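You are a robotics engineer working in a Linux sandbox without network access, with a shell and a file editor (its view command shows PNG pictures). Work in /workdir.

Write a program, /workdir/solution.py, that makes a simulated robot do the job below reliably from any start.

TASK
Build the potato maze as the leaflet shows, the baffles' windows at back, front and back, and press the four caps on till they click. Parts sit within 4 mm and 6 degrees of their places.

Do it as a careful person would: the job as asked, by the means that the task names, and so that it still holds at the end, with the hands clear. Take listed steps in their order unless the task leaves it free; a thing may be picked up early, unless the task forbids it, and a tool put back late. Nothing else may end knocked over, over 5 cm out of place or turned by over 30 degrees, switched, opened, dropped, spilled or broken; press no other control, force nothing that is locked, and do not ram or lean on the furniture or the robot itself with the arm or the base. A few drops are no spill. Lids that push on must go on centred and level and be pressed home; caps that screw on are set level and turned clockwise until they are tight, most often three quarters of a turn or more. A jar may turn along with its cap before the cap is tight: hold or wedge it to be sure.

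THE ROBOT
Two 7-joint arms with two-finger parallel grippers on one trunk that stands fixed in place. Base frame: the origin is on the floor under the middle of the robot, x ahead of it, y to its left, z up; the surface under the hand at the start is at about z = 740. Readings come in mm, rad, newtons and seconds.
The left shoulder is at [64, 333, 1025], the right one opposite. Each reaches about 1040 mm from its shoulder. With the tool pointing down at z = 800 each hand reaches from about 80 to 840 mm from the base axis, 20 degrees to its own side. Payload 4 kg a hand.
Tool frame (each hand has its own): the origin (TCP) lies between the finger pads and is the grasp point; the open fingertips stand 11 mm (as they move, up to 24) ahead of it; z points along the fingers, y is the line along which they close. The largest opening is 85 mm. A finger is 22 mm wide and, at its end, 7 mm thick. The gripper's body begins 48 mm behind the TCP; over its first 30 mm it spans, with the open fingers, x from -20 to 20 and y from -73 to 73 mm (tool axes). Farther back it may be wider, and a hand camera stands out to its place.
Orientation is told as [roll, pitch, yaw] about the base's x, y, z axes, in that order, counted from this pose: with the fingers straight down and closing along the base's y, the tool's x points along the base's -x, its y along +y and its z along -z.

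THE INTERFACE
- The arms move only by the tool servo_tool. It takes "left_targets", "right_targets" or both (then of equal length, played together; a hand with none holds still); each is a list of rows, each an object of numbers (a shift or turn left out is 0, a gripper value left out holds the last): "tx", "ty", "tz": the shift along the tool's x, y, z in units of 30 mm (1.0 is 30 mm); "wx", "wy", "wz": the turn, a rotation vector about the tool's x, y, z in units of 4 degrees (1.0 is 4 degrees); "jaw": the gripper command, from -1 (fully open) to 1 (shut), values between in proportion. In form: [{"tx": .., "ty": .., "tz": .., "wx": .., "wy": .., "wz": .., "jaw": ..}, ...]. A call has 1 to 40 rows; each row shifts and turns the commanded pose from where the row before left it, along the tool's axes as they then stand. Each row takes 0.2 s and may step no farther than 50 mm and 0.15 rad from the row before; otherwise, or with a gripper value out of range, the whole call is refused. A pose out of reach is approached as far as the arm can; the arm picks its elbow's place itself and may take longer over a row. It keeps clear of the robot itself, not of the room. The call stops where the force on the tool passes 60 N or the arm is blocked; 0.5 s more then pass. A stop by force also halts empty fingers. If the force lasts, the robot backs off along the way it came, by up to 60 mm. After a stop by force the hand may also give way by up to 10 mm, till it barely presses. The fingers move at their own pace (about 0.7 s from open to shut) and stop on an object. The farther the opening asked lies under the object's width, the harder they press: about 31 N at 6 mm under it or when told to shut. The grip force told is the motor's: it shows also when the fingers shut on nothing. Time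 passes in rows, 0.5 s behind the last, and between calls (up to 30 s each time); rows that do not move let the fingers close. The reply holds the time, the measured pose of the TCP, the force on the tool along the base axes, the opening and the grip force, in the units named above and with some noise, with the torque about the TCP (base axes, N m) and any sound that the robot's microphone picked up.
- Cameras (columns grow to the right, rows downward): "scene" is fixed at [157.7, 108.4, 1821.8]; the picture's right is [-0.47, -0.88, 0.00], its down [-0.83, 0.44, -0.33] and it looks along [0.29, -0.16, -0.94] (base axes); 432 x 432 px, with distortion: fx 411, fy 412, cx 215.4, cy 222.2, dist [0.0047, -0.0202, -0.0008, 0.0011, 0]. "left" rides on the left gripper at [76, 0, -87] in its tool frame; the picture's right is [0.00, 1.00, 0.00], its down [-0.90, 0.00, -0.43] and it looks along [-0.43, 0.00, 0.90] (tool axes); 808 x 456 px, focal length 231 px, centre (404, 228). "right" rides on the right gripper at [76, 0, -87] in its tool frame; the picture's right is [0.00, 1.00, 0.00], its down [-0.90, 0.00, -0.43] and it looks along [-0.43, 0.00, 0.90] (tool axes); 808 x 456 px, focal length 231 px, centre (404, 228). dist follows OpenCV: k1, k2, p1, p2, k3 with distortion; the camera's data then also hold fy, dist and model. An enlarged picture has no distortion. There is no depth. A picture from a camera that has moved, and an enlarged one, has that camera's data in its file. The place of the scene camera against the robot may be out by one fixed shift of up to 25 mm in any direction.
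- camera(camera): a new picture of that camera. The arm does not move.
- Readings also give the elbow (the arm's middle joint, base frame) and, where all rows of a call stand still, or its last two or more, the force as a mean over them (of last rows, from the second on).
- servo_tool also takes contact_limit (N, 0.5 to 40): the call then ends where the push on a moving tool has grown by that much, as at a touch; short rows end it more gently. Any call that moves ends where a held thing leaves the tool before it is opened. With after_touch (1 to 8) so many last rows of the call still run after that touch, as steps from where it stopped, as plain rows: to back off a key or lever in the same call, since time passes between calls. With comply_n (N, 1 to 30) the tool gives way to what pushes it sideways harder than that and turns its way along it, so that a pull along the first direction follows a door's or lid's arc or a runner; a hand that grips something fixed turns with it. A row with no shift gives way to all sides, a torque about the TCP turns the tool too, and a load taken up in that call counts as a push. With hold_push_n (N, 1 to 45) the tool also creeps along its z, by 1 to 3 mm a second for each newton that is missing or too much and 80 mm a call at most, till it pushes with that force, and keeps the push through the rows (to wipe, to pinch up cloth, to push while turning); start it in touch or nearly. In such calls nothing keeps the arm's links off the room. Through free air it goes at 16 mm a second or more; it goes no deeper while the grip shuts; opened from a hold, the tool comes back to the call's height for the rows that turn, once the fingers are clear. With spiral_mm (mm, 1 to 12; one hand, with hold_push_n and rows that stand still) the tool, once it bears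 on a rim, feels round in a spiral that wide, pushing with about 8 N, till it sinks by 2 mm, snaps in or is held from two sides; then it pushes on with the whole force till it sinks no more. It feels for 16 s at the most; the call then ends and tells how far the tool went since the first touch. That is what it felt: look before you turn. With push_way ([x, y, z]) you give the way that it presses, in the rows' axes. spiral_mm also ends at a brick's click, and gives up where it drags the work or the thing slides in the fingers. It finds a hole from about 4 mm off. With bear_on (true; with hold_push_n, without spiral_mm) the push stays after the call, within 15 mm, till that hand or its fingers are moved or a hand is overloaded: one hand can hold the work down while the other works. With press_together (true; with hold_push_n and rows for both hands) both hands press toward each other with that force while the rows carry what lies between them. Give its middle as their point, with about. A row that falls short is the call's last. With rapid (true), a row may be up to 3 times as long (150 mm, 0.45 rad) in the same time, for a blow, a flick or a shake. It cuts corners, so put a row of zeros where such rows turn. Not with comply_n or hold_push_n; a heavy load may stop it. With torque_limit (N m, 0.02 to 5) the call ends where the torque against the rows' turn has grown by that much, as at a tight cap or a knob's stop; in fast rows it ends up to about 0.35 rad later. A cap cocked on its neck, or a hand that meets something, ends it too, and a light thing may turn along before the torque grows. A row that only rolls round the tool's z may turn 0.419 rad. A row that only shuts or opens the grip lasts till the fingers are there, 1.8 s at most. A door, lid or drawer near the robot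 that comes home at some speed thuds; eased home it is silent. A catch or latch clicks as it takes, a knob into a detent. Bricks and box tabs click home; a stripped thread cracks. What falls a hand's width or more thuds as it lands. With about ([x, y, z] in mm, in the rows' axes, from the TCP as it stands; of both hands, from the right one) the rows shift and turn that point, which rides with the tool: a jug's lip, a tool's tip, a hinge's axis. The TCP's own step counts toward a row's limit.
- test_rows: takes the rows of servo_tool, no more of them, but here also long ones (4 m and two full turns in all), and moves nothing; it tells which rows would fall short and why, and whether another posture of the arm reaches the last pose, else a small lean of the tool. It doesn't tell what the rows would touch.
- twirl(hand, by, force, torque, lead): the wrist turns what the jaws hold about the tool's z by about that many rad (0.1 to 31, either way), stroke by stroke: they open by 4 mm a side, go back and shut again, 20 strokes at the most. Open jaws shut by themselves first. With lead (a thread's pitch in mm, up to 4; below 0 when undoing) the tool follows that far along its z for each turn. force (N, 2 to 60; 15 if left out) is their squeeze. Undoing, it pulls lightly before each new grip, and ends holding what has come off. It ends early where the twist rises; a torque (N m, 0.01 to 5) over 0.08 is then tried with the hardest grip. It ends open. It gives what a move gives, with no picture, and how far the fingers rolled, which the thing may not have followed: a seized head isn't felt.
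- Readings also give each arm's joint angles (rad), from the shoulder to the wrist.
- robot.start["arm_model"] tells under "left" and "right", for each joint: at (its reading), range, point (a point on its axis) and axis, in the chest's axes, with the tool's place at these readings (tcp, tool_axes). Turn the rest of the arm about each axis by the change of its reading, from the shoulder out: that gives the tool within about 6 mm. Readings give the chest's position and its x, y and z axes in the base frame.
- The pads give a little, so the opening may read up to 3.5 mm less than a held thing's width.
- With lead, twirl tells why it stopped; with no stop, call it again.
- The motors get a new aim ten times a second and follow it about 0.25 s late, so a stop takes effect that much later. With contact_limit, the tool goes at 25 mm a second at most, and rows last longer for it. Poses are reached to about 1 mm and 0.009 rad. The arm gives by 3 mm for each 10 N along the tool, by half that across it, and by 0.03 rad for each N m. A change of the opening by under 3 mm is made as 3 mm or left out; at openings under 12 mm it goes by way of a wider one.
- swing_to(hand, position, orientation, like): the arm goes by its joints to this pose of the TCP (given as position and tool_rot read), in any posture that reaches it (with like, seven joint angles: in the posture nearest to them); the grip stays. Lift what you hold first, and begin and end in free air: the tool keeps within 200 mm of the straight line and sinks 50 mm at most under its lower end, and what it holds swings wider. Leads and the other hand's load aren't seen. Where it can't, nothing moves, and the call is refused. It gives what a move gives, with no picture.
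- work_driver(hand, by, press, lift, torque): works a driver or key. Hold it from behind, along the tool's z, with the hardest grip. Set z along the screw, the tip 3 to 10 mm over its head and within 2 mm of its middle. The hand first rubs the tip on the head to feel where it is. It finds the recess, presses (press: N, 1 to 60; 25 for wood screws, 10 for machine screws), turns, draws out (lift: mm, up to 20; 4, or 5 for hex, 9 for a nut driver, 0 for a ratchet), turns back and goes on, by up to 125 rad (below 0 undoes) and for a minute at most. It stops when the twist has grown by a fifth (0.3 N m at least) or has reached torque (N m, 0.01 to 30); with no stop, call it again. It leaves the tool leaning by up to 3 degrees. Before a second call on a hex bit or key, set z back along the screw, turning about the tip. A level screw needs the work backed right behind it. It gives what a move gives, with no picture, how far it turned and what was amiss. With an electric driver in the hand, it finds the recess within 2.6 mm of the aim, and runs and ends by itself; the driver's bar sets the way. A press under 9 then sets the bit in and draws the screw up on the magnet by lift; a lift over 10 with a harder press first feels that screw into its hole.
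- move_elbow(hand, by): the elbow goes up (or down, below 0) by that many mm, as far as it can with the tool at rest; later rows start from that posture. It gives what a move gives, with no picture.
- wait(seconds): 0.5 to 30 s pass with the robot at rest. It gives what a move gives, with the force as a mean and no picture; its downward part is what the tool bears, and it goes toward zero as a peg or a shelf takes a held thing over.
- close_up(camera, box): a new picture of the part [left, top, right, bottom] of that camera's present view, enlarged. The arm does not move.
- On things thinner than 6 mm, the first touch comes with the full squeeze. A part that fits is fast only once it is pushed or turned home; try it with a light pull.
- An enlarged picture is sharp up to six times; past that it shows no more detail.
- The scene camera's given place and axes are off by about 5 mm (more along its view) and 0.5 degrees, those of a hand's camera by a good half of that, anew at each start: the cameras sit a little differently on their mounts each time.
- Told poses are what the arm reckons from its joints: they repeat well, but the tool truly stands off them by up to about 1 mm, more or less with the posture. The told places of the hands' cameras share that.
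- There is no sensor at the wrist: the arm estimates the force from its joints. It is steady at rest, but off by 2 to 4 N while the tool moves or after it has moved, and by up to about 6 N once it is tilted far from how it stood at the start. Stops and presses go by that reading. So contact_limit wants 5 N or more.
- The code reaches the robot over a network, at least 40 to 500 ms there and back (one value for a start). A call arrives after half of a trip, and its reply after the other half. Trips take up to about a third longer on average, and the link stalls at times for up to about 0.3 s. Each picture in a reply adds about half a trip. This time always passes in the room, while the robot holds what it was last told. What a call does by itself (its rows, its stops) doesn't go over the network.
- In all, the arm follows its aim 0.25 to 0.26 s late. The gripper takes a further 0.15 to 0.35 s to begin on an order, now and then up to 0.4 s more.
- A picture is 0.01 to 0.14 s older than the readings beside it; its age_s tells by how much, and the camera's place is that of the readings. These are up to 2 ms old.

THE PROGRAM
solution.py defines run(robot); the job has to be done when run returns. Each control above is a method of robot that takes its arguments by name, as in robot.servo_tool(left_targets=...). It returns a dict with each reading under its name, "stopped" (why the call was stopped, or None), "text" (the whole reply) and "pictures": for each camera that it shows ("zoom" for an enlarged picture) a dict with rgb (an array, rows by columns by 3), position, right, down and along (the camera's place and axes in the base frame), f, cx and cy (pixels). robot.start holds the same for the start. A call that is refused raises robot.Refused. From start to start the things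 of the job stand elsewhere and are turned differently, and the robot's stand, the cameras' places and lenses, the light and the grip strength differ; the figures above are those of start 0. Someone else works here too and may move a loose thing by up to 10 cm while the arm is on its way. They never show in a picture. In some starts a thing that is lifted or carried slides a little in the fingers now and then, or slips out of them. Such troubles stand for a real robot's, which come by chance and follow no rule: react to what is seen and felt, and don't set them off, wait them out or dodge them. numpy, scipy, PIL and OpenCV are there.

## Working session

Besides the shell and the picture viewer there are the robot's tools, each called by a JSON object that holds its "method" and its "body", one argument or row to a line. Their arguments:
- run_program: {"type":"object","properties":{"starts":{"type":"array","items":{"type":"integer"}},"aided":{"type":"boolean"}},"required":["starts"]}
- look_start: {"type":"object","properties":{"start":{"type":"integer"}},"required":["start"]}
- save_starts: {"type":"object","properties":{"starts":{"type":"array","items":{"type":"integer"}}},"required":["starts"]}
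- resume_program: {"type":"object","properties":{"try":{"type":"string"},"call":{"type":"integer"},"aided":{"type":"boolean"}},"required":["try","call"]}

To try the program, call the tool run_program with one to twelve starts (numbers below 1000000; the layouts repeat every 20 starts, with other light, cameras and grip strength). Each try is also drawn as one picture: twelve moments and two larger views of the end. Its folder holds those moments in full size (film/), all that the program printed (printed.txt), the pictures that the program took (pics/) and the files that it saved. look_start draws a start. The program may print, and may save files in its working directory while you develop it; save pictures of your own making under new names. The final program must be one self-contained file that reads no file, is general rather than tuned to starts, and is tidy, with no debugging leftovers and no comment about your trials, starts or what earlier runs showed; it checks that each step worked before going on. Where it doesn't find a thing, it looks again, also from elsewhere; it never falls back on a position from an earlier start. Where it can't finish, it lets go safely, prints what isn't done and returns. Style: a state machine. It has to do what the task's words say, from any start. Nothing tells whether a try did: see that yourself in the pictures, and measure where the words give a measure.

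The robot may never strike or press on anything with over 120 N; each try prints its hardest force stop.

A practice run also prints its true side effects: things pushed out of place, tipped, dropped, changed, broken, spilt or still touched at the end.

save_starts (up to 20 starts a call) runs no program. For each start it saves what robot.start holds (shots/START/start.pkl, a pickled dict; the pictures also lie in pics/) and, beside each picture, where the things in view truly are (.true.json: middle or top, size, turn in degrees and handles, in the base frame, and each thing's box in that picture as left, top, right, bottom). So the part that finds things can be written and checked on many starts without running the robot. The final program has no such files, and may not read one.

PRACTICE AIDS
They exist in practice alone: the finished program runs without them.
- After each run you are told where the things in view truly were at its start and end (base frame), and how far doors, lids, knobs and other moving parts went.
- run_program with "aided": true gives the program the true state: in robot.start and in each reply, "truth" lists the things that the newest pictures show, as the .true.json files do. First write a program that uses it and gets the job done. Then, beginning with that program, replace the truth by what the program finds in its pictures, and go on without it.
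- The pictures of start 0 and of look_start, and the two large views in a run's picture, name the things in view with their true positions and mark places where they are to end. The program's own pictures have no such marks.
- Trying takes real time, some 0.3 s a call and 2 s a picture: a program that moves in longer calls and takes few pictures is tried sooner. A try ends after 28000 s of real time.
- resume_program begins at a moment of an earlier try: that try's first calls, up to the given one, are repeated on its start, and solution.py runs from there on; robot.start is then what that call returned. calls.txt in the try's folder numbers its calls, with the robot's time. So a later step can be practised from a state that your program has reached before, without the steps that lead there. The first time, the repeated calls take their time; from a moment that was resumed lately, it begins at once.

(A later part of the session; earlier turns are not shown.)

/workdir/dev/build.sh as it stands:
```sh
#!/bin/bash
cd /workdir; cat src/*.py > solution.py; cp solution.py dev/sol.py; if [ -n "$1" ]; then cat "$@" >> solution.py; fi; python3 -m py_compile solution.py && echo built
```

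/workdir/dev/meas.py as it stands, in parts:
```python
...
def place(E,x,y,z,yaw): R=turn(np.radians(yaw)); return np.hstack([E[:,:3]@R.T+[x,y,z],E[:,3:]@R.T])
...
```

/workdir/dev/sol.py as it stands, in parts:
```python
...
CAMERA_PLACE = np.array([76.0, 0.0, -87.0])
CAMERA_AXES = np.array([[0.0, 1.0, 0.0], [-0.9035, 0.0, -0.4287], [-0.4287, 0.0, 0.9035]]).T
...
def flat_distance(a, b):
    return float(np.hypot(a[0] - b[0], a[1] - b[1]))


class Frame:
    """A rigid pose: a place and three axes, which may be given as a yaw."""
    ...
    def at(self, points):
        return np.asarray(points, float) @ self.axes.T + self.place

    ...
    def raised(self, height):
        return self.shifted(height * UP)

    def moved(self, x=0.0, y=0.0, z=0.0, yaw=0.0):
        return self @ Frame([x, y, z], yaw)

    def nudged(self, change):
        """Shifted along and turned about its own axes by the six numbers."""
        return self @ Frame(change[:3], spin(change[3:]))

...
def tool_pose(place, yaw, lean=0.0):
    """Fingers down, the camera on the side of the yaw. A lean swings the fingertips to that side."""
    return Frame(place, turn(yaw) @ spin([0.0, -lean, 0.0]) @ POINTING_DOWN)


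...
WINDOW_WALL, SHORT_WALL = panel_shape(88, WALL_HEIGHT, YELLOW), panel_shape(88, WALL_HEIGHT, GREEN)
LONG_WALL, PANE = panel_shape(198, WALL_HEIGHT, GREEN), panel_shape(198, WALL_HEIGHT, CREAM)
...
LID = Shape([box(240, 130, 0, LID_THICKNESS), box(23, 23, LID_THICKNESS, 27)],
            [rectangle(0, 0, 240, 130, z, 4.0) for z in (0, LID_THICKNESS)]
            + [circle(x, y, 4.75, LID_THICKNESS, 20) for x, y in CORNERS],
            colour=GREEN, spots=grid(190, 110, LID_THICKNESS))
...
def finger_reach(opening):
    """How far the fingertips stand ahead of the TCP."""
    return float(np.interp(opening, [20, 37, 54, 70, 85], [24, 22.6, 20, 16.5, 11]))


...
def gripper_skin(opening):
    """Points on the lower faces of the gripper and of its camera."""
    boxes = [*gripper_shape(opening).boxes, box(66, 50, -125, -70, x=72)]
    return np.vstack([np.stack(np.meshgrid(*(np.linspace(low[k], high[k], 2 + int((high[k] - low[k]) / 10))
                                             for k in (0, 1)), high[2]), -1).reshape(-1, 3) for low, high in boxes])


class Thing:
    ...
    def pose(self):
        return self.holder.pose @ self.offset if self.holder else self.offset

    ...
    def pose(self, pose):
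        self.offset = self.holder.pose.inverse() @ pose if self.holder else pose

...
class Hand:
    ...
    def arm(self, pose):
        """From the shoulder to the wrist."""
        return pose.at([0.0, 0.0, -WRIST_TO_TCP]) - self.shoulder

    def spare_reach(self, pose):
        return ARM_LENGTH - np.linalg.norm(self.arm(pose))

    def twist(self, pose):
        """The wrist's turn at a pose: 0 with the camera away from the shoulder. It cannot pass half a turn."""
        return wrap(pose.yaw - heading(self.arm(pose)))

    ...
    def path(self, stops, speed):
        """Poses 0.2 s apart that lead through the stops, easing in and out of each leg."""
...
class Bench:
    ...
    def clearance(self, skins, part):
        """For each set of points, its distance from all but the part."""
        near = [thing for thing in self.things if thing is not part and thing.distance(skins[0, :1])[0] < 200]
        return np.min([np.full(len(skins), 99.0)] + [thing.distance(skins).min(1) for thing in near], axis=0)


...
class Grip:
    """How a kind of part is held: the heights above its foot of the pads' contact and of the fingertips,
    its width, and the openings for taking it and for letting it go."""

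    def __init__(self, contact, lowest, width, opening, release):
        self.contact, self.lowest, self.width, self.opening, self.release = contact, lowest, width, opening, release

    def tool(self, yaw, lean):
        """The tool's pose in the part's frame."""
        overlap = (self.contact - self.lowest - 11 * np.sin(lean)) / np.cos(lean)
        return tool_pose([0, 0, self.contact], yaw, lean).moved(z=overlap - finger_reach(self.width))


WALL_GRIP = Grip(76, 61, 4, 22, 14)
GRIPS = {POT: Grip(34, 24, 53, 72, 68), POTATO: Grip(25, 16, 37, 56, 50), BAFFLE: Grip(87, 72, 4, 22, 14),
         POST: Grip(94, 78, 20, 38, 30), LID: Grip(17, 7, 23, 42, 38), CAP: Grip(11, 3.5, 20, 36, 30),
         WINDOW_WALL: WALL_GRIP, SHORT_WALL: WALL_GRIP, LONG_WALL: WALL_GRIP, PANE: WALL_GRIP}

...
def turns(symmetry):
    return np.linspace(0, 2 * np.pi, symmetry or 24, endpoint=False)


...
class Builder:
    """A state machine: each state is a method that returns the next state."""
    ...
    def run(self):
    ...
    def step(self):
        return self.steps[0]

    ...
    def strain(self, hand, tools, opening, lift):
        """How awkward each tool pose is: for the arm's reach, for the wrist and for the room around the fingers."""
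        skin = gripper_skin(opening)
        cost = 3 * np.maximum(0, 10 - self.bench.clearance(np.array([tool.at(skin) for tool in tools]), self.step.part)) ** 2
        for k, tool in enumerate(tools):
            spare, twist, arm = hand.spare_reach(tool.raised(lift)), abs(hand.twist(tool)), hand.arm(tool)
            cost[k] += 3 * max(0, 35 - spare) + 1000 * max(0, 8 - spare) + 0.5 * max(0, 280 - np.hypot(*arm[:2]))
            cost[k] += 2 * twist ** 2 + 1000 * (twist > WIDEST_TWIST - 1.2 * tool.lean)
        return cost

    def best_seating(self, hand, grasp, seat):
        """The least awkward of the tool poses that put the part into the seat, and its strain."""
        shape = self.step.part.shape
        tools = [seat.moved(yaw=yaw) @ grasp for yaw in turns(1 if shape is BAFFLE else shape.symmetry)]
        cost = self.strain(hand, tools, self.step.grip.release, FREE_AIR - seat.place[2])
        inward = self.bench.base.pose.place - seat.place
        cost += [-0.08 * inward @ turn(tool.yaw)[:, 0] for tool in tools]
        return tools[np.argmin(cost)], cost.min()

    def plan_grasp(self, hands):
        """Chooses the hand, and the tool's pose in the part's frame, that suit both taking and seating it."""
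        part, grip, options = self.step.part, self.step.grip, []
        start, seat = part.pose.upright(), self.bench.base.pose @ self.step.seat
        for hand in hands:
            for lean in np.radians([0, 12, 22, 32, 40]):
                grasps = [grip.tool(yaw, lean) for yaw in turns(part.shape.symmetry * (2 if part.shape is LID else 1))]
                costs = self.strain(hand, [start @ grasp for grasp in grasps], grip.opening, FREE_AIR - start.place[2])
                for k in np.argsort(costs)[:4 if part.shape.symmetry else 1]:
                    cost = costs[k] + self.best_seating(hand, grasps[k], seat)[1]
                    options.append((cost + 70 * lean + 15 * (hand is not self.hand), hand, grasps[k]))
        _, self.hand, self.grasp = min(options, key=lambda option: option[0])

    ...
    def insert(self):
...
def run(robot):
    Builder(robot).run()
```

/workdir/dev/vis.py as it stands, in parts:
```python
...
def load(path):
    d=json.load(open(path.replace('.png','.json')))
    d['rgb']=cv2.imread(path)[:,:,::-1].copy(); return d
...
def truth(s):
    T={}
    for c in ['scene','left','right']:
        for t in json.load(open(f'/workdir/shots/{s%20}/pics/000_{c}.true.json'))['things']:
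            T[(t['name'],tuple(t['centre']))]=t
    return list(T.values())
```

```bash
cd /workdir && cat > dev/dry.py <<'E'
"""dry run: kinematic stub robot, vision stubbed with the truth"""
import sys,pickle,time; sys.path.insert(0,'/workdir/dev')
import numpy as np, sol
from sol import *
from vis import truth
np.set_printoptions(precision=1,suppress=True,linewidth=220)
class Fake:
    class Refused(Exception): pass
    def __init__(s,n):
        s.start=pickle.load(open(f'/workdir/shots/{n}/start.pkl','rb')); s.r=dict(s.start); s.B=None; s.rows=0; s.calls=0; s.pics=0; s.minspare=99; s.maxtw=0; s.near=999; s.minclear=(99,)
        s.pose={h:Frame(s.r[h+'_position'],Rotation.from_euler('xyz',s.r[h+'_tool_rot']).as_matrix()@np.diag([-1.,1,-1])) for h in('left','right')}
    def servo_tool(s,left_targets=None,right_targets=None,**o):
        h='left' if left_targets else 'right'; rows=left_targets or right_targets; s.r['text']=''; B=s.B; hand=B.bench.hands[h=='right']; s.calls+=1
        assert len(rows)<=40
        for r in rows:
            v=np.array([r.get(k,0) for k in('tx','ty','tz','wx','wy','wz')])*([30]*3+[np.radians(4)]*3)
            assert np.linalg.norm(v[:3])<=50 and np.linalg.norm(v[3:])<=.15,v
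            s.pose[h]=s.pose[h].nudged(v); s.rows+=1
            if 'jaw' in r: s.r[h+'_gripper_width']=max((1-r['jaw'])*42.5,B.step.grip.width if B.steps and r['jaw']==1 else 0)
            s.minspare=min(s.minspare,hand.spare_reach(s.pose[h])); s.near=min(s.near,np.hypot(*hand.arm(s.pose[h])[:2]))
            if s.calls>8: s.maxtw=max(s.maxtw,abs(hand.twist(s.pose[h])))
        if o.get('contact_limit')==7: s.pose[h]=s.pose[h].raised(4)
        if not B.steps and len(rows)==4: s.r['text']='heard: snap'
        p=s.pose[h]; s.r[h+'_position']=p.place.tolist(); s.r[h+'_tool_rot']=Rotation.from_matrix(p.axes@np.diag([-1.,1,-1])).as_euler('xyz').tolist()
        s.r[h+'_joint angles']=[0]*6+[-hand.outward*hand.twist(p)]
        if B.steps and B.bench.things:
            c=B.bench.clearance(p.at(gripper_skin(s.r[h+'_gripper_width']))[None],B.step.part)[0]
            s.minclear=min(s.minclear,(round(c,1),B.step.part.name))
        return dict(s.r)
    def camera(s,camera,box=None):
        s.pics+=1; c=s.pose[camera]@Frame(CAMERA_PLACE,CAMERA_AXES)
        d=dict(rgb=np.zeros((20,20,3)),f=231,cx=404,cy=228,position=c.place,right=c.axes[:,0],down=c.axes[:,1],along=c.axes[:,2])
        return dict(s.r,pictures={camera:d,'zoom':d})
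    close_up=camera
def go(n,verbose):
    d={}
    for t in truth(n): d.setdefault(t['name'],[]).append(t)
    F=Fake(n); B=Builder(F); F.B=B; b=B.bench
    fr=lambda t,z:Frame([*t['centre'][:2],z],np.radians(t['yaw']))
    b.base.offset=fr(d['maze base'][0],764); b.rack.offset=fr(d['window wall'][0],762).moved(y=120); b.lid.offset=fr(d['maze lid'][0],744)
    L=b.lid.offset; b.stand.offset=L.moved(0,-110,21); b.pot.offset=fr(d['clay pot'][0],744); b.potato.offset=fr(d['seed potato'][0],744)
    for c,(x,y) in zip(b.caps,((45,-163),(95,-163),(45,-203),(95,-203))): c.offset=L.moved(x,y)
    sol.fit=lambda *a,**k:0.9; Builder.window_side=lambda *a:1
    out=[]; i0=Builder.let_go
    def lg(self):
        h=self.hand; out.append(f"{self.step.part.name[:2]}{h.side[0].upper()}{np.degrees(self.grasp.lean):.0f}/{np.degrees(h.twist(h.pose)):.0f}"); return i0(self)
    B.let_go=lambda:lg(B); t0=time.time(); B.run()
    print(n,' '.join(out),f'| rows {F.rows} calls {F.calls} pics {F.pics} spare {F.minspare:.0f} near {F.near:.0f} twist {np.degrees(F.maxtw):.0f} clear {F.minclear} cpu {time.time()-t0:.0f}',flush=True)
for n in map(int,sys.argv[1:]): go(n,False)
E
(python3 dev/dry.py 0 1 2 3 4 5 6 7 8 9 > v/d1.txt 2>&1 & python3 dev/dry.py 10 11 12 13 14 15 16 17 18 19 > v/d2.txt 2>&1; wait); grep -hv "is built" v/d1.txt v/d2.txt
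```

```text
0 poR0/72 poR0/72 baL0/-27 baL0/-23 baL0/-18 poR0/79 poR0/-18 poR0/-33 poR0/-111 wiR0/64 shL0/-35 loL12/-119 clL12/-124 liR0/70 caR12/129 caR0/12 caR0/-48 caR0/-111 | rows 1874 calls 292 pics 121 spare 48 near 257 twist 132 clear (np.float64(4.0), 'baffle 1') cpu 4
1 poR12/-28 poR12/-28 baL0/24 baL0/27 baL0/31 poL22/-87 poR12/69 poR0/59 poR22/-53 wiL0/34 shL0/16 loL12/-72 clL12/-69 liR12/-40 caR22/-12 caR12/69 caR0/29 caR12/-33 | rows 1902 calls 294 pics 121 spare 30 near 320 twist 104 clear (np.float64(4.0), 'baffle 1') cpu 4
2 poR0/-49 poR0/-49 baL12/101 baL0/-87 baL0/93 poL0/-3 poL12/-2 poR0/119 poR0/-83 wiR12/30 shL0/-86 loL12/-3 clL12/10 liR0/17 caR0/-69 caR0/100 caR12/81 caR12/-44 | rows 1874 calls 294 pics 121 spare 39 near 273 twist 122 clear (np.float64(4.5), 'cap 1') cpu 4
3 poR0/45 poR0/45 baL0/60 baL0/58 baL0/55 poR0/79 poR0/-124 poR0/-118 poR0/81 wiL0/52 shL0/64 loL0/-26 clL0/-35 liR0/-21 caR12/40 caR0/-64 caR0/-103 caR0/66 | rows 1840 calls 293 pics 121 spare 42 near 301 twist 127 clear (np.float64(4.1), 'baffle 1') cpu 4
4 poR0/-23 poR0/-23 baL0/-55 baL0/-58 baL0/-60 poL12/42 poL12/27 poL22/39 poR0/-37 wiL0/-62 shL0/-49 loL12/33 clL12/42 liR0/55 caR12/-96 caR22/49 caR12/53 caR0/-7 | rows 1779 calls 292 pics 121 spare 30 near 286 twist 126 clear (np.float64(4.0), 'baffle 1') cpu 4
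5 poR0/3 poR0/3 baL0/1 baL0/-4 baL0/-9 poR0/-4 poR0/-3 poR0/7 poR0/10 wiL0/-14 shL0/11 loL12/97 clL12/96 liR0/2 caR0/-19 caR0/-108 caR0/112 caR12/64 | rows 1756 calls 293 pics 121 spare 59 near 257 twist 123 clear (np.float64(4.0), 'baffle 1') cpu 4
6 poR0/55 poR0/55 baL0/-77 baL0/-76 baL0/-74 poR0/32 poR0/-82 poR0/-83 poR0/117 wiL0/-73 shL0/-79 loL0/19 clL0/8 liR0/19 caR12/85 caR0/-37 caR0/-68 caR0/102 | rows 1839 calls 292 pics 121 spare 56 near 280 twist 120 clear (np.float64(4.0), 'baffle 1') cpu 4
7 poR0/-35 poR0/-35 baL12/119 baL0/-70 baL0/-72 poL0/19 poL12/14 poR0/133 poR0/-67 wiL0/-73 shL0/-64 loL12/18 clL12/30 liR0/31 caR12/-122 caR0/97 caR0/73 caR0/-22 | rows 1899 calls 294 pics 121 spare 45 near 280 twist 135 clear (np.float64(4.5), 'cap 1') cpu 4
8 poR0/-20 poR0/-20 baL12/126 baL0/-63 baL0/-65 poL12/35 poL22/24 poR0/144 poR0/-51 wiL0/-66 shL12/-63 loL12/27 clL12/38 liR0/44 caR12/-109 caR12/68 caR0/84 caR0/-21 | rows 1847 calls 294 pics 121 spare 38 near 314 twist 146 clear (np.float64(4.5), 'cap 1') cpu 4
9 poL0/-33 poL0/-33 baL0/32 baL0/37 baL0/41 poL0/-72 poL0/131 poL0/139 poL12/-78 wiL0/44 shL0/21 loL12/-67 clL12/-60 liL0/34 caL12/-125 caL0/101 caL0/79 caL0/-21 | rows 1801 calls 288 pics 121 spare 41 near 238 twist 142 clear (np.float64(4.0), 'baffle 1') cpu 4
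10 poR0/37 poL0/71 baL0/53 baL0/50 baL0/47 poL0/63 poL12/-50 poL12/-59 poR0/73 wiR12/-42 shL0/59 loL0/-33 clL0/-42 liR0/-29 caR0/24 caR0/-71 caL12/-105 caL12/120 | rows 1871 calls 295 pics 121 spare 40 near 259 twist 123 clear (np.float64(4.0), 'baffle 1') cpu 4
11 poR0/-48 poR0/-48 baL0/-118 baL0/64 baL0/-114 poR0/-110 poR0/90 poR0/90 poR0/-24 wiL12/73 shL0/57 loL12/-35 clL12/-25 liR0/-11 caR0/-95 caR0/75 caR0/45 caR0/-54 | rows 1928 calls 294 pics 121 spare 50 near 318 twist 119 clear (np.float64(4.1), 'baffle 1') cpu 4
12 poR0/34 poR0/34 baL0/46 baL0/43 baL0/39 poR0/66 poR0/-133 poR12/58 poR0/70 wiL0/35 shL0/52 loL0/-41 clL0/-49 liR0/-32 caR12/24 caR0/-73 caR0/-97 caR0/70 | rows 1851 calls 293 pics 121 spare 30 near 302 twist 135 clear (np.float64(4.1), 'baffle 1') cpu 4
13 poR0/-20 poR0/-20 baL0/-40 baL0/-44 baL0/-48 poL12/67 poL22/45 poR12/-26 poR0/-33 wiL0/-51 shL0/-30 loL12/51 clL12/59 liR0/58 caR12/-94 caR12/48 caR0/82 caR0/-3 | rows 1818 calls 292 pics 121 spare 43 near 265 twist 127 clear (np.float64(4.0), 'baffle 1') cpu 4
14 poL0/-74 poL0/-74 baL0/107 baL0/-71 baL0/110 poL0/109 poL12/33 poL22/22 poL22/-91 wiL0/-68 shL0/-75 loL0/23 clL0/12 liL22/-86 caL0/109 caL12/82 caL0/0 caL12/-130 | rows 1832 calls 288 pics 121 spare 30 near 280 twist 132 clear (np.float64(4.0), 'baffle 1') cpu 4
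15 poR0/-62 poR0/-62 baL0/65 baL0/67 baL0/68 poL12/-42 poR0/90 poR0/90 poR0/-23 wiL0/70 shL0/60 loL12/-33 clL12/-22 liR0/-11 caR0/-94 caR0/75 caR0/45 caR0/-53 | rows 1814 calls 294 pics 121 spare 30 near 280 twist 122 clear (np.float64(4.1), 'baffle 1') cpu 4
16 poR0/36 poR0/36 baL0/56 baL0/54 baL0/51 poR0/85 poR0/-116 poR12/-25 poR0/86 wiL0/48 shL12/66 loL0/-30 clL0/-39 liR0/-15 caR22/50 caR0/-56 caR0/-97 caR0/71 | rows 1838 calls 293 pics 121 spare 30 near 288 twist 122 clear (np.float64(4.0), 'baffle 1') cpu 4
17 poL0/-52 poL0/-52 baL0/-18 baL0/-13 baL0/-9 poL0/-114 poR0/12 poR0/2 poR22/2 wiL0/-5 shL0/-26 loL12/-111 clL12/-115 liR0/6 caR22/46 caR0/27 caR0/-13 caL12/-81 | rows 1905 calls 294 pics 121 spare 37 near 301 twist 117 clear (np.float64(4.1), 'baffle 1') cpu 5
18 poR0/11 poR0/11 baL0/15 baL0/10 baL0/4 poL0/30 poL0/-93 poL12/-101 poR0/33 wiL0/-2 shL0/26 loL12/115 clL12/109 liL12/15 caL12/85 caL12/-57 caL0/-77 caL12/107 | rows 1700 calls 290 pics 121 spare 38 near 258 twist 119 clear (np.float64(4.0), 'baffle 1') cpu 4
19 poR0/68 poR0/68 baL0/-74 baL0/-73 baL0/-72 poR0/44 poR0/-65 poR0/-69 poR12/42 wiL0/-70 shL0/-76 loL0/21 clL0/11 liR0/33 caR12/96 caR12/-24 caR0/-69 caR0/98 | rows 1814 calls 292 pics 121 spare 26 near 273 twist 120 clear (np.float64(4.0), 'baffle 1') cpu 4
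```

```bash
cd /workdir && cat > dev/ed.py <<'E'
import glob
def sub(a,b,n=1):
    hits=[p for p in sorted(glob.glob('/workdir/src/*.py')) if a in open(p).read()]
    assert len(hits)==1,(hits,a)
    s=open(hits[0]).read(); assert n==0 or s.count(a)==n,(s.count(a),a)
    open(hits[0],'w').write(s.replace(a,b))
def between(start,end,new):
    hits=[p for p in sorted(glob.glob('/workdir/src/*.py')) if start in open(p).read()]
    assert len(hits)==1,(hits,start)
    s=open(hits[0]).read(); assert s.count(start)==1,start; i=s.index(start); j=s.index(end,i+1) if end else len(s)
    open(hits[0],'w').write(s[:i]+new+s[j:])
E
python3 - <<'E'
import sys; sys.path.insert(0,'/workdir/dev')
from ed import *
sub('''    its width, and the openings for taking it and for letting it go."""

    def __init__(self, contact, lowest, width, opening, release):
        self.contact, self.lowest, self.width, self.opening, self.release = contact, lowest, width, opening, release

    def tool(self, yaw, lean):
        """The tool's pose in the part's frame."""
        overlap = (self.contact - self.lowest - 11 * np.sin(lean)) / np.cos(lean)
        return tool_pose([0, 0, self.contact], yaw, lean).moved(z=overlap - finger_reach(self.width))
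''','''    its width, the openings for taking it and for letting it go, and where along it the fingers may lie."""

    def __init__(self, contact, lowest, width, opening, release, spots=(0.0,)):
        self.contact, self.lowest, self.width, self.opening, self.release = contact, lowest, width, opening, release
        self.spots = spots

    def tools(self, yaws, lean):
        """The tool's possible poses in the part's frame."""
        overlap = (self.contact - self.lowest - 11 * np.sin(lean)) / np.cos(lean)
        return [tool_pose([x, 0, self.contact], yaw, lean).moved(z=overlap - finger_reach(self.width))
                for x in self.spots for yaw in yaws]
''')
sub('''WALL_GRIP = Grip(76, 61, 4, 22, 14)
''','''SHORT_GRIP, LONG_GRIP = Grip(76, 61, 4, 22, 14), Grip(76, 61, 4, 22, 14, spots=(-2.5, 2.5))
''')
sub('WINDOW_WALL: WALL_GRIP, SHORT_WALL: WALL_GRIP, LONG_WALL: WALL_GRIP, PANE: WALL_GRIP','WINDOW_WALL: SHORT_GRIP, SHORT_WALL: SHORT_GRIP, LONG_WALL: LONG_GRIP, PANE: LONG_GRIP')
sub('''        skin = gripper_skin(opening)
        cost = 3 * np.maximum(0, 10 - self.bench.clearance(np.array([tool.at(skin) for tool in tools]), self.step.part)) ** 2
''','''        skin = gripper_skin(opening)
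        skins = np.array([np.vstack([tool.at(skin), tool.raised(22).at(skin)]) for tool in tools])
        room = self.bench.clearance(skins, self.step.part)
        cost = 0.5 * np.maximum(0, 15 - room) + 6 * np.maximum(0, 6 - room) + 200 * (room < 0.5)
''')
sub('-0.08 * inward','-0.05 * inward')
sub('grasps = [grip.tool(yaw, lean) for yaw in turns(part.shape.symmetry * (2 if part.shape is LID else 1))]','grasps = grip.tools(turns(part.shape.symmetry * (2 if part.shape is LID else 1)), lean)')
sub('cost + 70 * lean + 15 * (hand is not self.hand)','cost + 130 * lean + flat_distance(hand.shoulder, start.place) / 15')
E
dev/build.sh dev/log.py; (python3 dev/dry.py 0 1 2 3 4 5 6 7 8 9 > v/d1.txt 2>&1 & python3 dev/dry.py 10 11 12 13 14 15 16 17 18 19 > v/d2.txt 2>&1; wait); grep -hv "is built" v/d1.txt v/d2.txt | sed -E 's#[a-z]{2}[LR]0/-?[0-9]+ #. #g; s/np.float64//'
```

```text
built
0 . . . . . . . . . . . . . . . . . . | rows 1771 calls 292 pics 121 spare 30 near 257 twist 119 clear ((4.0), 'baffle 1') cpu 6
1 poR12/-28 poR12/-28 . . . poL22/-87 poR12/-29 . poR22/-53 . . . . liR12/-40 caR22/-12 . . caR12/-33 | rows 1890 calls 294 pics 121 spare 29 near 320 twist 104 clear ((4.0), 'baffle 1') cpu 6
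2 . . . . . . . . . . . . . . . . . . | rows 1768 calls 294 pics 121 spare 30 near 257 twist 117 clear ((4.0), 'baffle 1') cpu 6
3 . . . . . . . . . . . . . . . . . . | rows 1813 calls 293 pics 121 spare 42 near 301 twist 121 clear ((4.0), 'baffle 1') cpu 7
4 . . . . . . poL12/-72 poR12/-29 . . . . . . . caR22/49 caR12/53 . | rows 1844 calls 294 pics 121 spare 28 near 286 twist 118 clear ((4.0), 'baffle 1') cpu 6
5 . . . . . . . . . . . . . . . . . . | rows 1761 calls 293 pics 121 spare 59 near 257 twist 118 clear ((4.0), 'baffle 1') cpu 6
6 . . . . . . . . . . . . . . . . . . | rows 1787 calls 292 pics 121 spare 76 near 280 twist 118 clear ((4.1), 'baffle 1') cpu 6
7 . . . . . . poR12/40 . . . . . . . . . . . | rows 1854 calls 294 pics 121 spare 50 near 280 twist 118 clear ((4.0), 'baffle 1') cpu 6
8 . . . . . . poR12/-46 . . . . . . . . caR12/68 . . | rows 1805 calls 294 pics 121 spare 35 near 320 twist 118 clear ((4.0), 'baffle 1') cpu 6
9 . . . . . . . . poR12/-54 . . . . . . . . . | rows 1853 calls 294 pics 121 spare 30 near 277 twist 130 clear ((4.0), 'baffle 1') cpu 6
10 . . . . . . . . . . . . . . . . . . | rows 1770 calls 293 pics 121 spare 30 near 219 twist 128 clear ((4.0), 'baffle 1') cpu 6
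11 . . . . . . . . . . . . . . . . . . | rows 1927 calls 294 pics 121 spare 27 near 331 twist 119 clear ((4.0), 'baffle 1') cpu 6
12 . . . . . . . poR12/-41 . . . . . . . . . . | rows 1802 calls 293 pics 121 spare 30 near 306 twist 99 clear ((4.0), 'baffle 1') cpu 6
13 . . . . . . poR12/-34 poR12/72 . . . . . . . caR12/48 . . | rows 1814 calls 292 pics 121 spare 30 near 270 twist 118 clear ((4.0), 'baffle 1') cpu 6
14 . . . . . . . poL12/19 poL22/-91 . . . . liR22/55 . . . . | rows 1928 calls 294 pics 121 spare 29 near 297 twist 118 clear ((4.0), 'baffle 1') cpu 6
15 . . . . . . . . . . . . . . . . . . | rows 1817 calls 294 pics 121 spare 30 near 280 twist 118 clear ((4.0), 'baffle 1') cpu 6
16 . . . . . . . poR12/-25 . . . . . . . . . . | rows 1794 calls 293 pics 121 spare 29 near 319 twist 114 clear ((4.0), 'baffle 1') cpu 6
17 . . . . . . . . poR22/2 . . . . . caL12/-75 . . caR12/1 | rows 1891 calls 296 pics 121 spare 31 near 280 twist 117 clear ((4.0), 'baffle 1') cpu 6
18 . . . . . . . poL12/-101 . . . . . . . caL12/-57 . . | rows 1912 calls 296 pics 121 spare 38 near 237 twist 119 clear ((4.0), 'baffle 1') cpu 6
19 . . . . . . . . poR12/42 . . . . . . . . . | rows 1774 calls 292 pics 121 spare 26 near 308 twist 118 clear ((4.0), 'baffle 1') cpu 6
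```

{"method": "run_program", "body": {
  "starts": [27,34],
  "aided": true
}}

```text
start 27: the program crashed; ended at 246 s after 78 calls; force stops 0; side effects: none; picture: runs/013_start27/film.png
truly, at the start (base frame, mm): maze base middle [454.0, 59.0, 752.0], turned -14.0 degrees; window wall middle [375.0, 364.0, 791.0], turned -99.0 degrees; black baffle middle [414.0, 358.0, 798.0], turned -99.0 degrees; black baffle middle [454.0, 352.0, 798.0], turned -99.0 degrees; black baffle middle [493.0, 345.0, 798.0], turned -99.0 degrees; short wall middle [533.0, 339.0, 791.0], turned -99.0 degrees; clear pane middle [572.0, 332.0, 791.0], turned -99.0 degrees; long wall middle [612.0, 326.0, 791.0], turned -99.0 degrees; corner post middle [437.0, -151.0, 811.0], turned -86.0 degrees; corner post middle [441.0, -205.0, 811.0], turned -86.0 degrees; corner post middle [444.0, -259.0, 811.0], turned -86.0 degrees; corner post middle [448.0, -313.0, 811.0], turned -86.0 degrees; clay pot middle [357.0, -153.0, 762.0], turned -86.0 degrees; seed potato middle [362.0, -225.0, 772.0], turned -86.0 degrees; maze lid middle [552.0, -225.0, 757.0], turned -86.0 degrees; post cap middle [393.0, -280.0, 752.0], turned 94.0 degrees
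truly, at the end (base frame, mm): maze base middle [453.0, 58.0, 752.0], turned -14.0 degrees; window wall middle [375.0, 364.0, 791.0], turned -99.0 degrees; black baffle middle [414.0, 358.0, 798.0], turned -99.0 degrees; black baffle middle [454.0, 352.0, 798.0], turned -99.0 degrees; black baffle middle [493.0, 345.0, 798.0], turned -99.0 degrees; short wall middle [533.0, 339.0, 791.0], turned -99.0 degrees; clear pane middle [572.0, 332.0, 791.0], turned -99.0 degrees; long wall middle [612.0, 326.0, 791.0], turned -99.0 degrees; corner post middle [437.0, -151.0, 811.0], turned -86.0 degrees; corner post middle [441.0, -205.0, 811.0], turned -86.0 degrees; corner post middle [444.0, -259.0, 811.0], turned -86.0 degrees; corner post middle [448.0, -313.0, 811.0], turned -86.0 degrees; clay pot middle [392.0, 74.0, 776.0], turned -117.0 degrees; seed potato middle [362.0, -225.0, 772.0], turned -86.0 degrees; maze lid middle [552.0, -225.0, 757.0], turned -86.0 degrees; post cap middle [393.0, -280.0, 752.0], turned 94.0 degrees
[#17 survey] Setback: the post stand is nowhere to be seen.
[#41 calibrate] Setback: the left camera's views of the base do not agree.
Traceback (most recent call last):
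  File "solution.py", line 1252, in run
    try: _S['B'].run()
         ~~~~~~~~~~~^^
  File "solution.py", line 866, in run
    state = state()
  File "solution.py", line 1237, in f
    try: return f0(self)
                ~~^^^^^^
  File "solution.py", line 1101, in let_go
    self.rise()
    ~~~~~~~~~^^
  File "solution.py", line 894, in rise
    self.hand.go(self.hand.aim.raised(min(height, 22)), self.hand.aim.raised(height), speed=(50, 150))
    ~~~~~~~~~~~~^^^^^^^^^^^^^^^^^^^^^^^^^^^^^^^^^^^^^^^^^^^^^^^^^^^^^^^^^^^^^^^^^^^^^^^^^^^^^^^^^^^^^^
  File "solution.py", line 610, in go
    stopped = self.move(legs, speed, **options)
  File "solution.py", line 590, in move
    poses, origin = self.path(stops, speed), self.aim.place
                    ~~~~~~~~~^^^^^^^^^^^^^^
  File "solution.py", line 553, in path
    for stop, pace in zip(stops, np.broadcast_to(speed, len(stops))):
                                 ~~~~~~~~~~~~~~~^^^^^^^^^^^^^^^^^^^
ValueError: operands could not be broadcast together with remapped shapes [original->remapped]: (2,)  and requested shape (1,)

start 34: the program ran to its end; ended at 98 s after 38 calls; force stops 0; side effects: none; picture: runs/013_start34/film.png
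truly, at the start (base frame, mm): maze base middle [558.0, 219.0, 752.0], turned -175.0 degrees; window wall middle [450.0, 534.0, 791.0], turned -94.0 degrees; black baffle middle [490.0, 532.0, 798.0], turned -94.0 degrees; black baffle middle [530.0, 529.0, 798.0], turned -94.0 degrees; black baffle middle [570.0, 527.0, 798.0], turned -94.0 degrees; short wall middle [610.0, 524.0, 791.0], turned -94.0 degrees; clear pane middle [650.0, 522.0, 791.0], turned -94.0 degrees; long wall middle [690.0, 519.0, 791.0], turned -94.0 degrees; corner post middle [575.0, -28.0, 811.0], turned -92.0 degrees; corner post middle [573.0, -82.0, 811.0], turned -92.0 degrees; corner post middle [571.0, -136.0, 811.0], turned -92.0 degrees; corner post middle [569.0, -190.0, 811.0], turned -92.0 degrees; clay pot middle [496.0, -21.0, 762.0], turned -92.0 degrees; seed potato middle [493.0, -94.0, 772.0], turned -92.0 degrees; maze lid middle [682.0, -113.0, 757.0], turned -92.0 degrees; post cap middle [517.0, -152.0, 752.0], turned 88.0 degrees
truly, at the end (base frame, mm): maze base middle [558.0, 219.0, 752.0], turned -175.0 degrees; window wall middle [450.0, 534.0, 791.0], turned -94.0 degrees; black baffle middle [490.0, 532.0, 798.0], turned -94.0 degrees; black baffle middle [530.0, 529.0, 798.0], turned -94.0 degrees; black baffle middle [570.0, 527.0, 798.0], turned -94.0 degrees; short wall middle [610.0, 524.0, 791.0], turned -94.0 degrees; clear pane middle [650.0, 522.0, 791.0], turned -94.0 degrees; long wall middle [690.0, 519.0, 791.0], turned -94.0 degrees; corner post middle [575.0, -28.0, 811.0], turned -92.0 degrees; corner post middle [573.0, -82.0, 811.0], turned -92.0 degrees; corner post middle [571.0, -136.0, 811.0], turned -92.0 degrees; corner post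 middle [569.0, -190.0, 811.0], turned -92.0 degrees; clay pot middle [496.0, -21.0, 762.0], turned -92.0 degrees; seed potato middle [493.0, -94.0, 772.0], turned -92.0 degrees; maze lid middle [682.0, -113.0, 757.0], turned -92.0 degrees; post cap middle [517.0, -152.0, 752.0], turned 88.0 degrees
[#2 calibrate] Setback: the right hand did not get where it should: it fell short.
[#12 calibrate] Setback: the right hand did not get where it should: it fell short.
[#23 approach] Setback: the right hand did not get where it should: it fell short.
[#24 recover] Setback: the right hand did not get where it should: it fell short.
[#28 recover] Setback: the right hand did not get where it should: it fell short.
[#29 recover] Setback: the right hand did not get where it should: it fell short.
[#33 approach] Setback: the right hand did not get where it should: it fell short.
[#34 recover] Setback: the right hand did not get where it should: it fell short.
[#38 approach] Setback: the right hand did not get where it should: it fell short.
Not done: the pot is not in its place.
Not done: the potato is not in its place.
Not done: the baffle 1 is not in its place.
Not done: the baffle 2 is not in its place.
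Not done: the baffle 3 is not in its place.
Not done: the post 1 is not in its place.
Not done: the post 2 is not in its place.
Not done: the post 3 is not in its place.
Not done: the post 4 is not in its place.
Not done: the window wall is not in its place.
Not done: the short wall is not in its place.
Not done: the long wall is not in its place.
Not done: the clear pane is not in its place.
Not done: the lid is not in its place.
Not done: the cap 1 is not in its place.
Not done: the cap 2 is not in its place.
Not done: the cap 3 is not in its place.
Not done: the cap 4 is not in its place.
calls 38 clock 98 real 59
```

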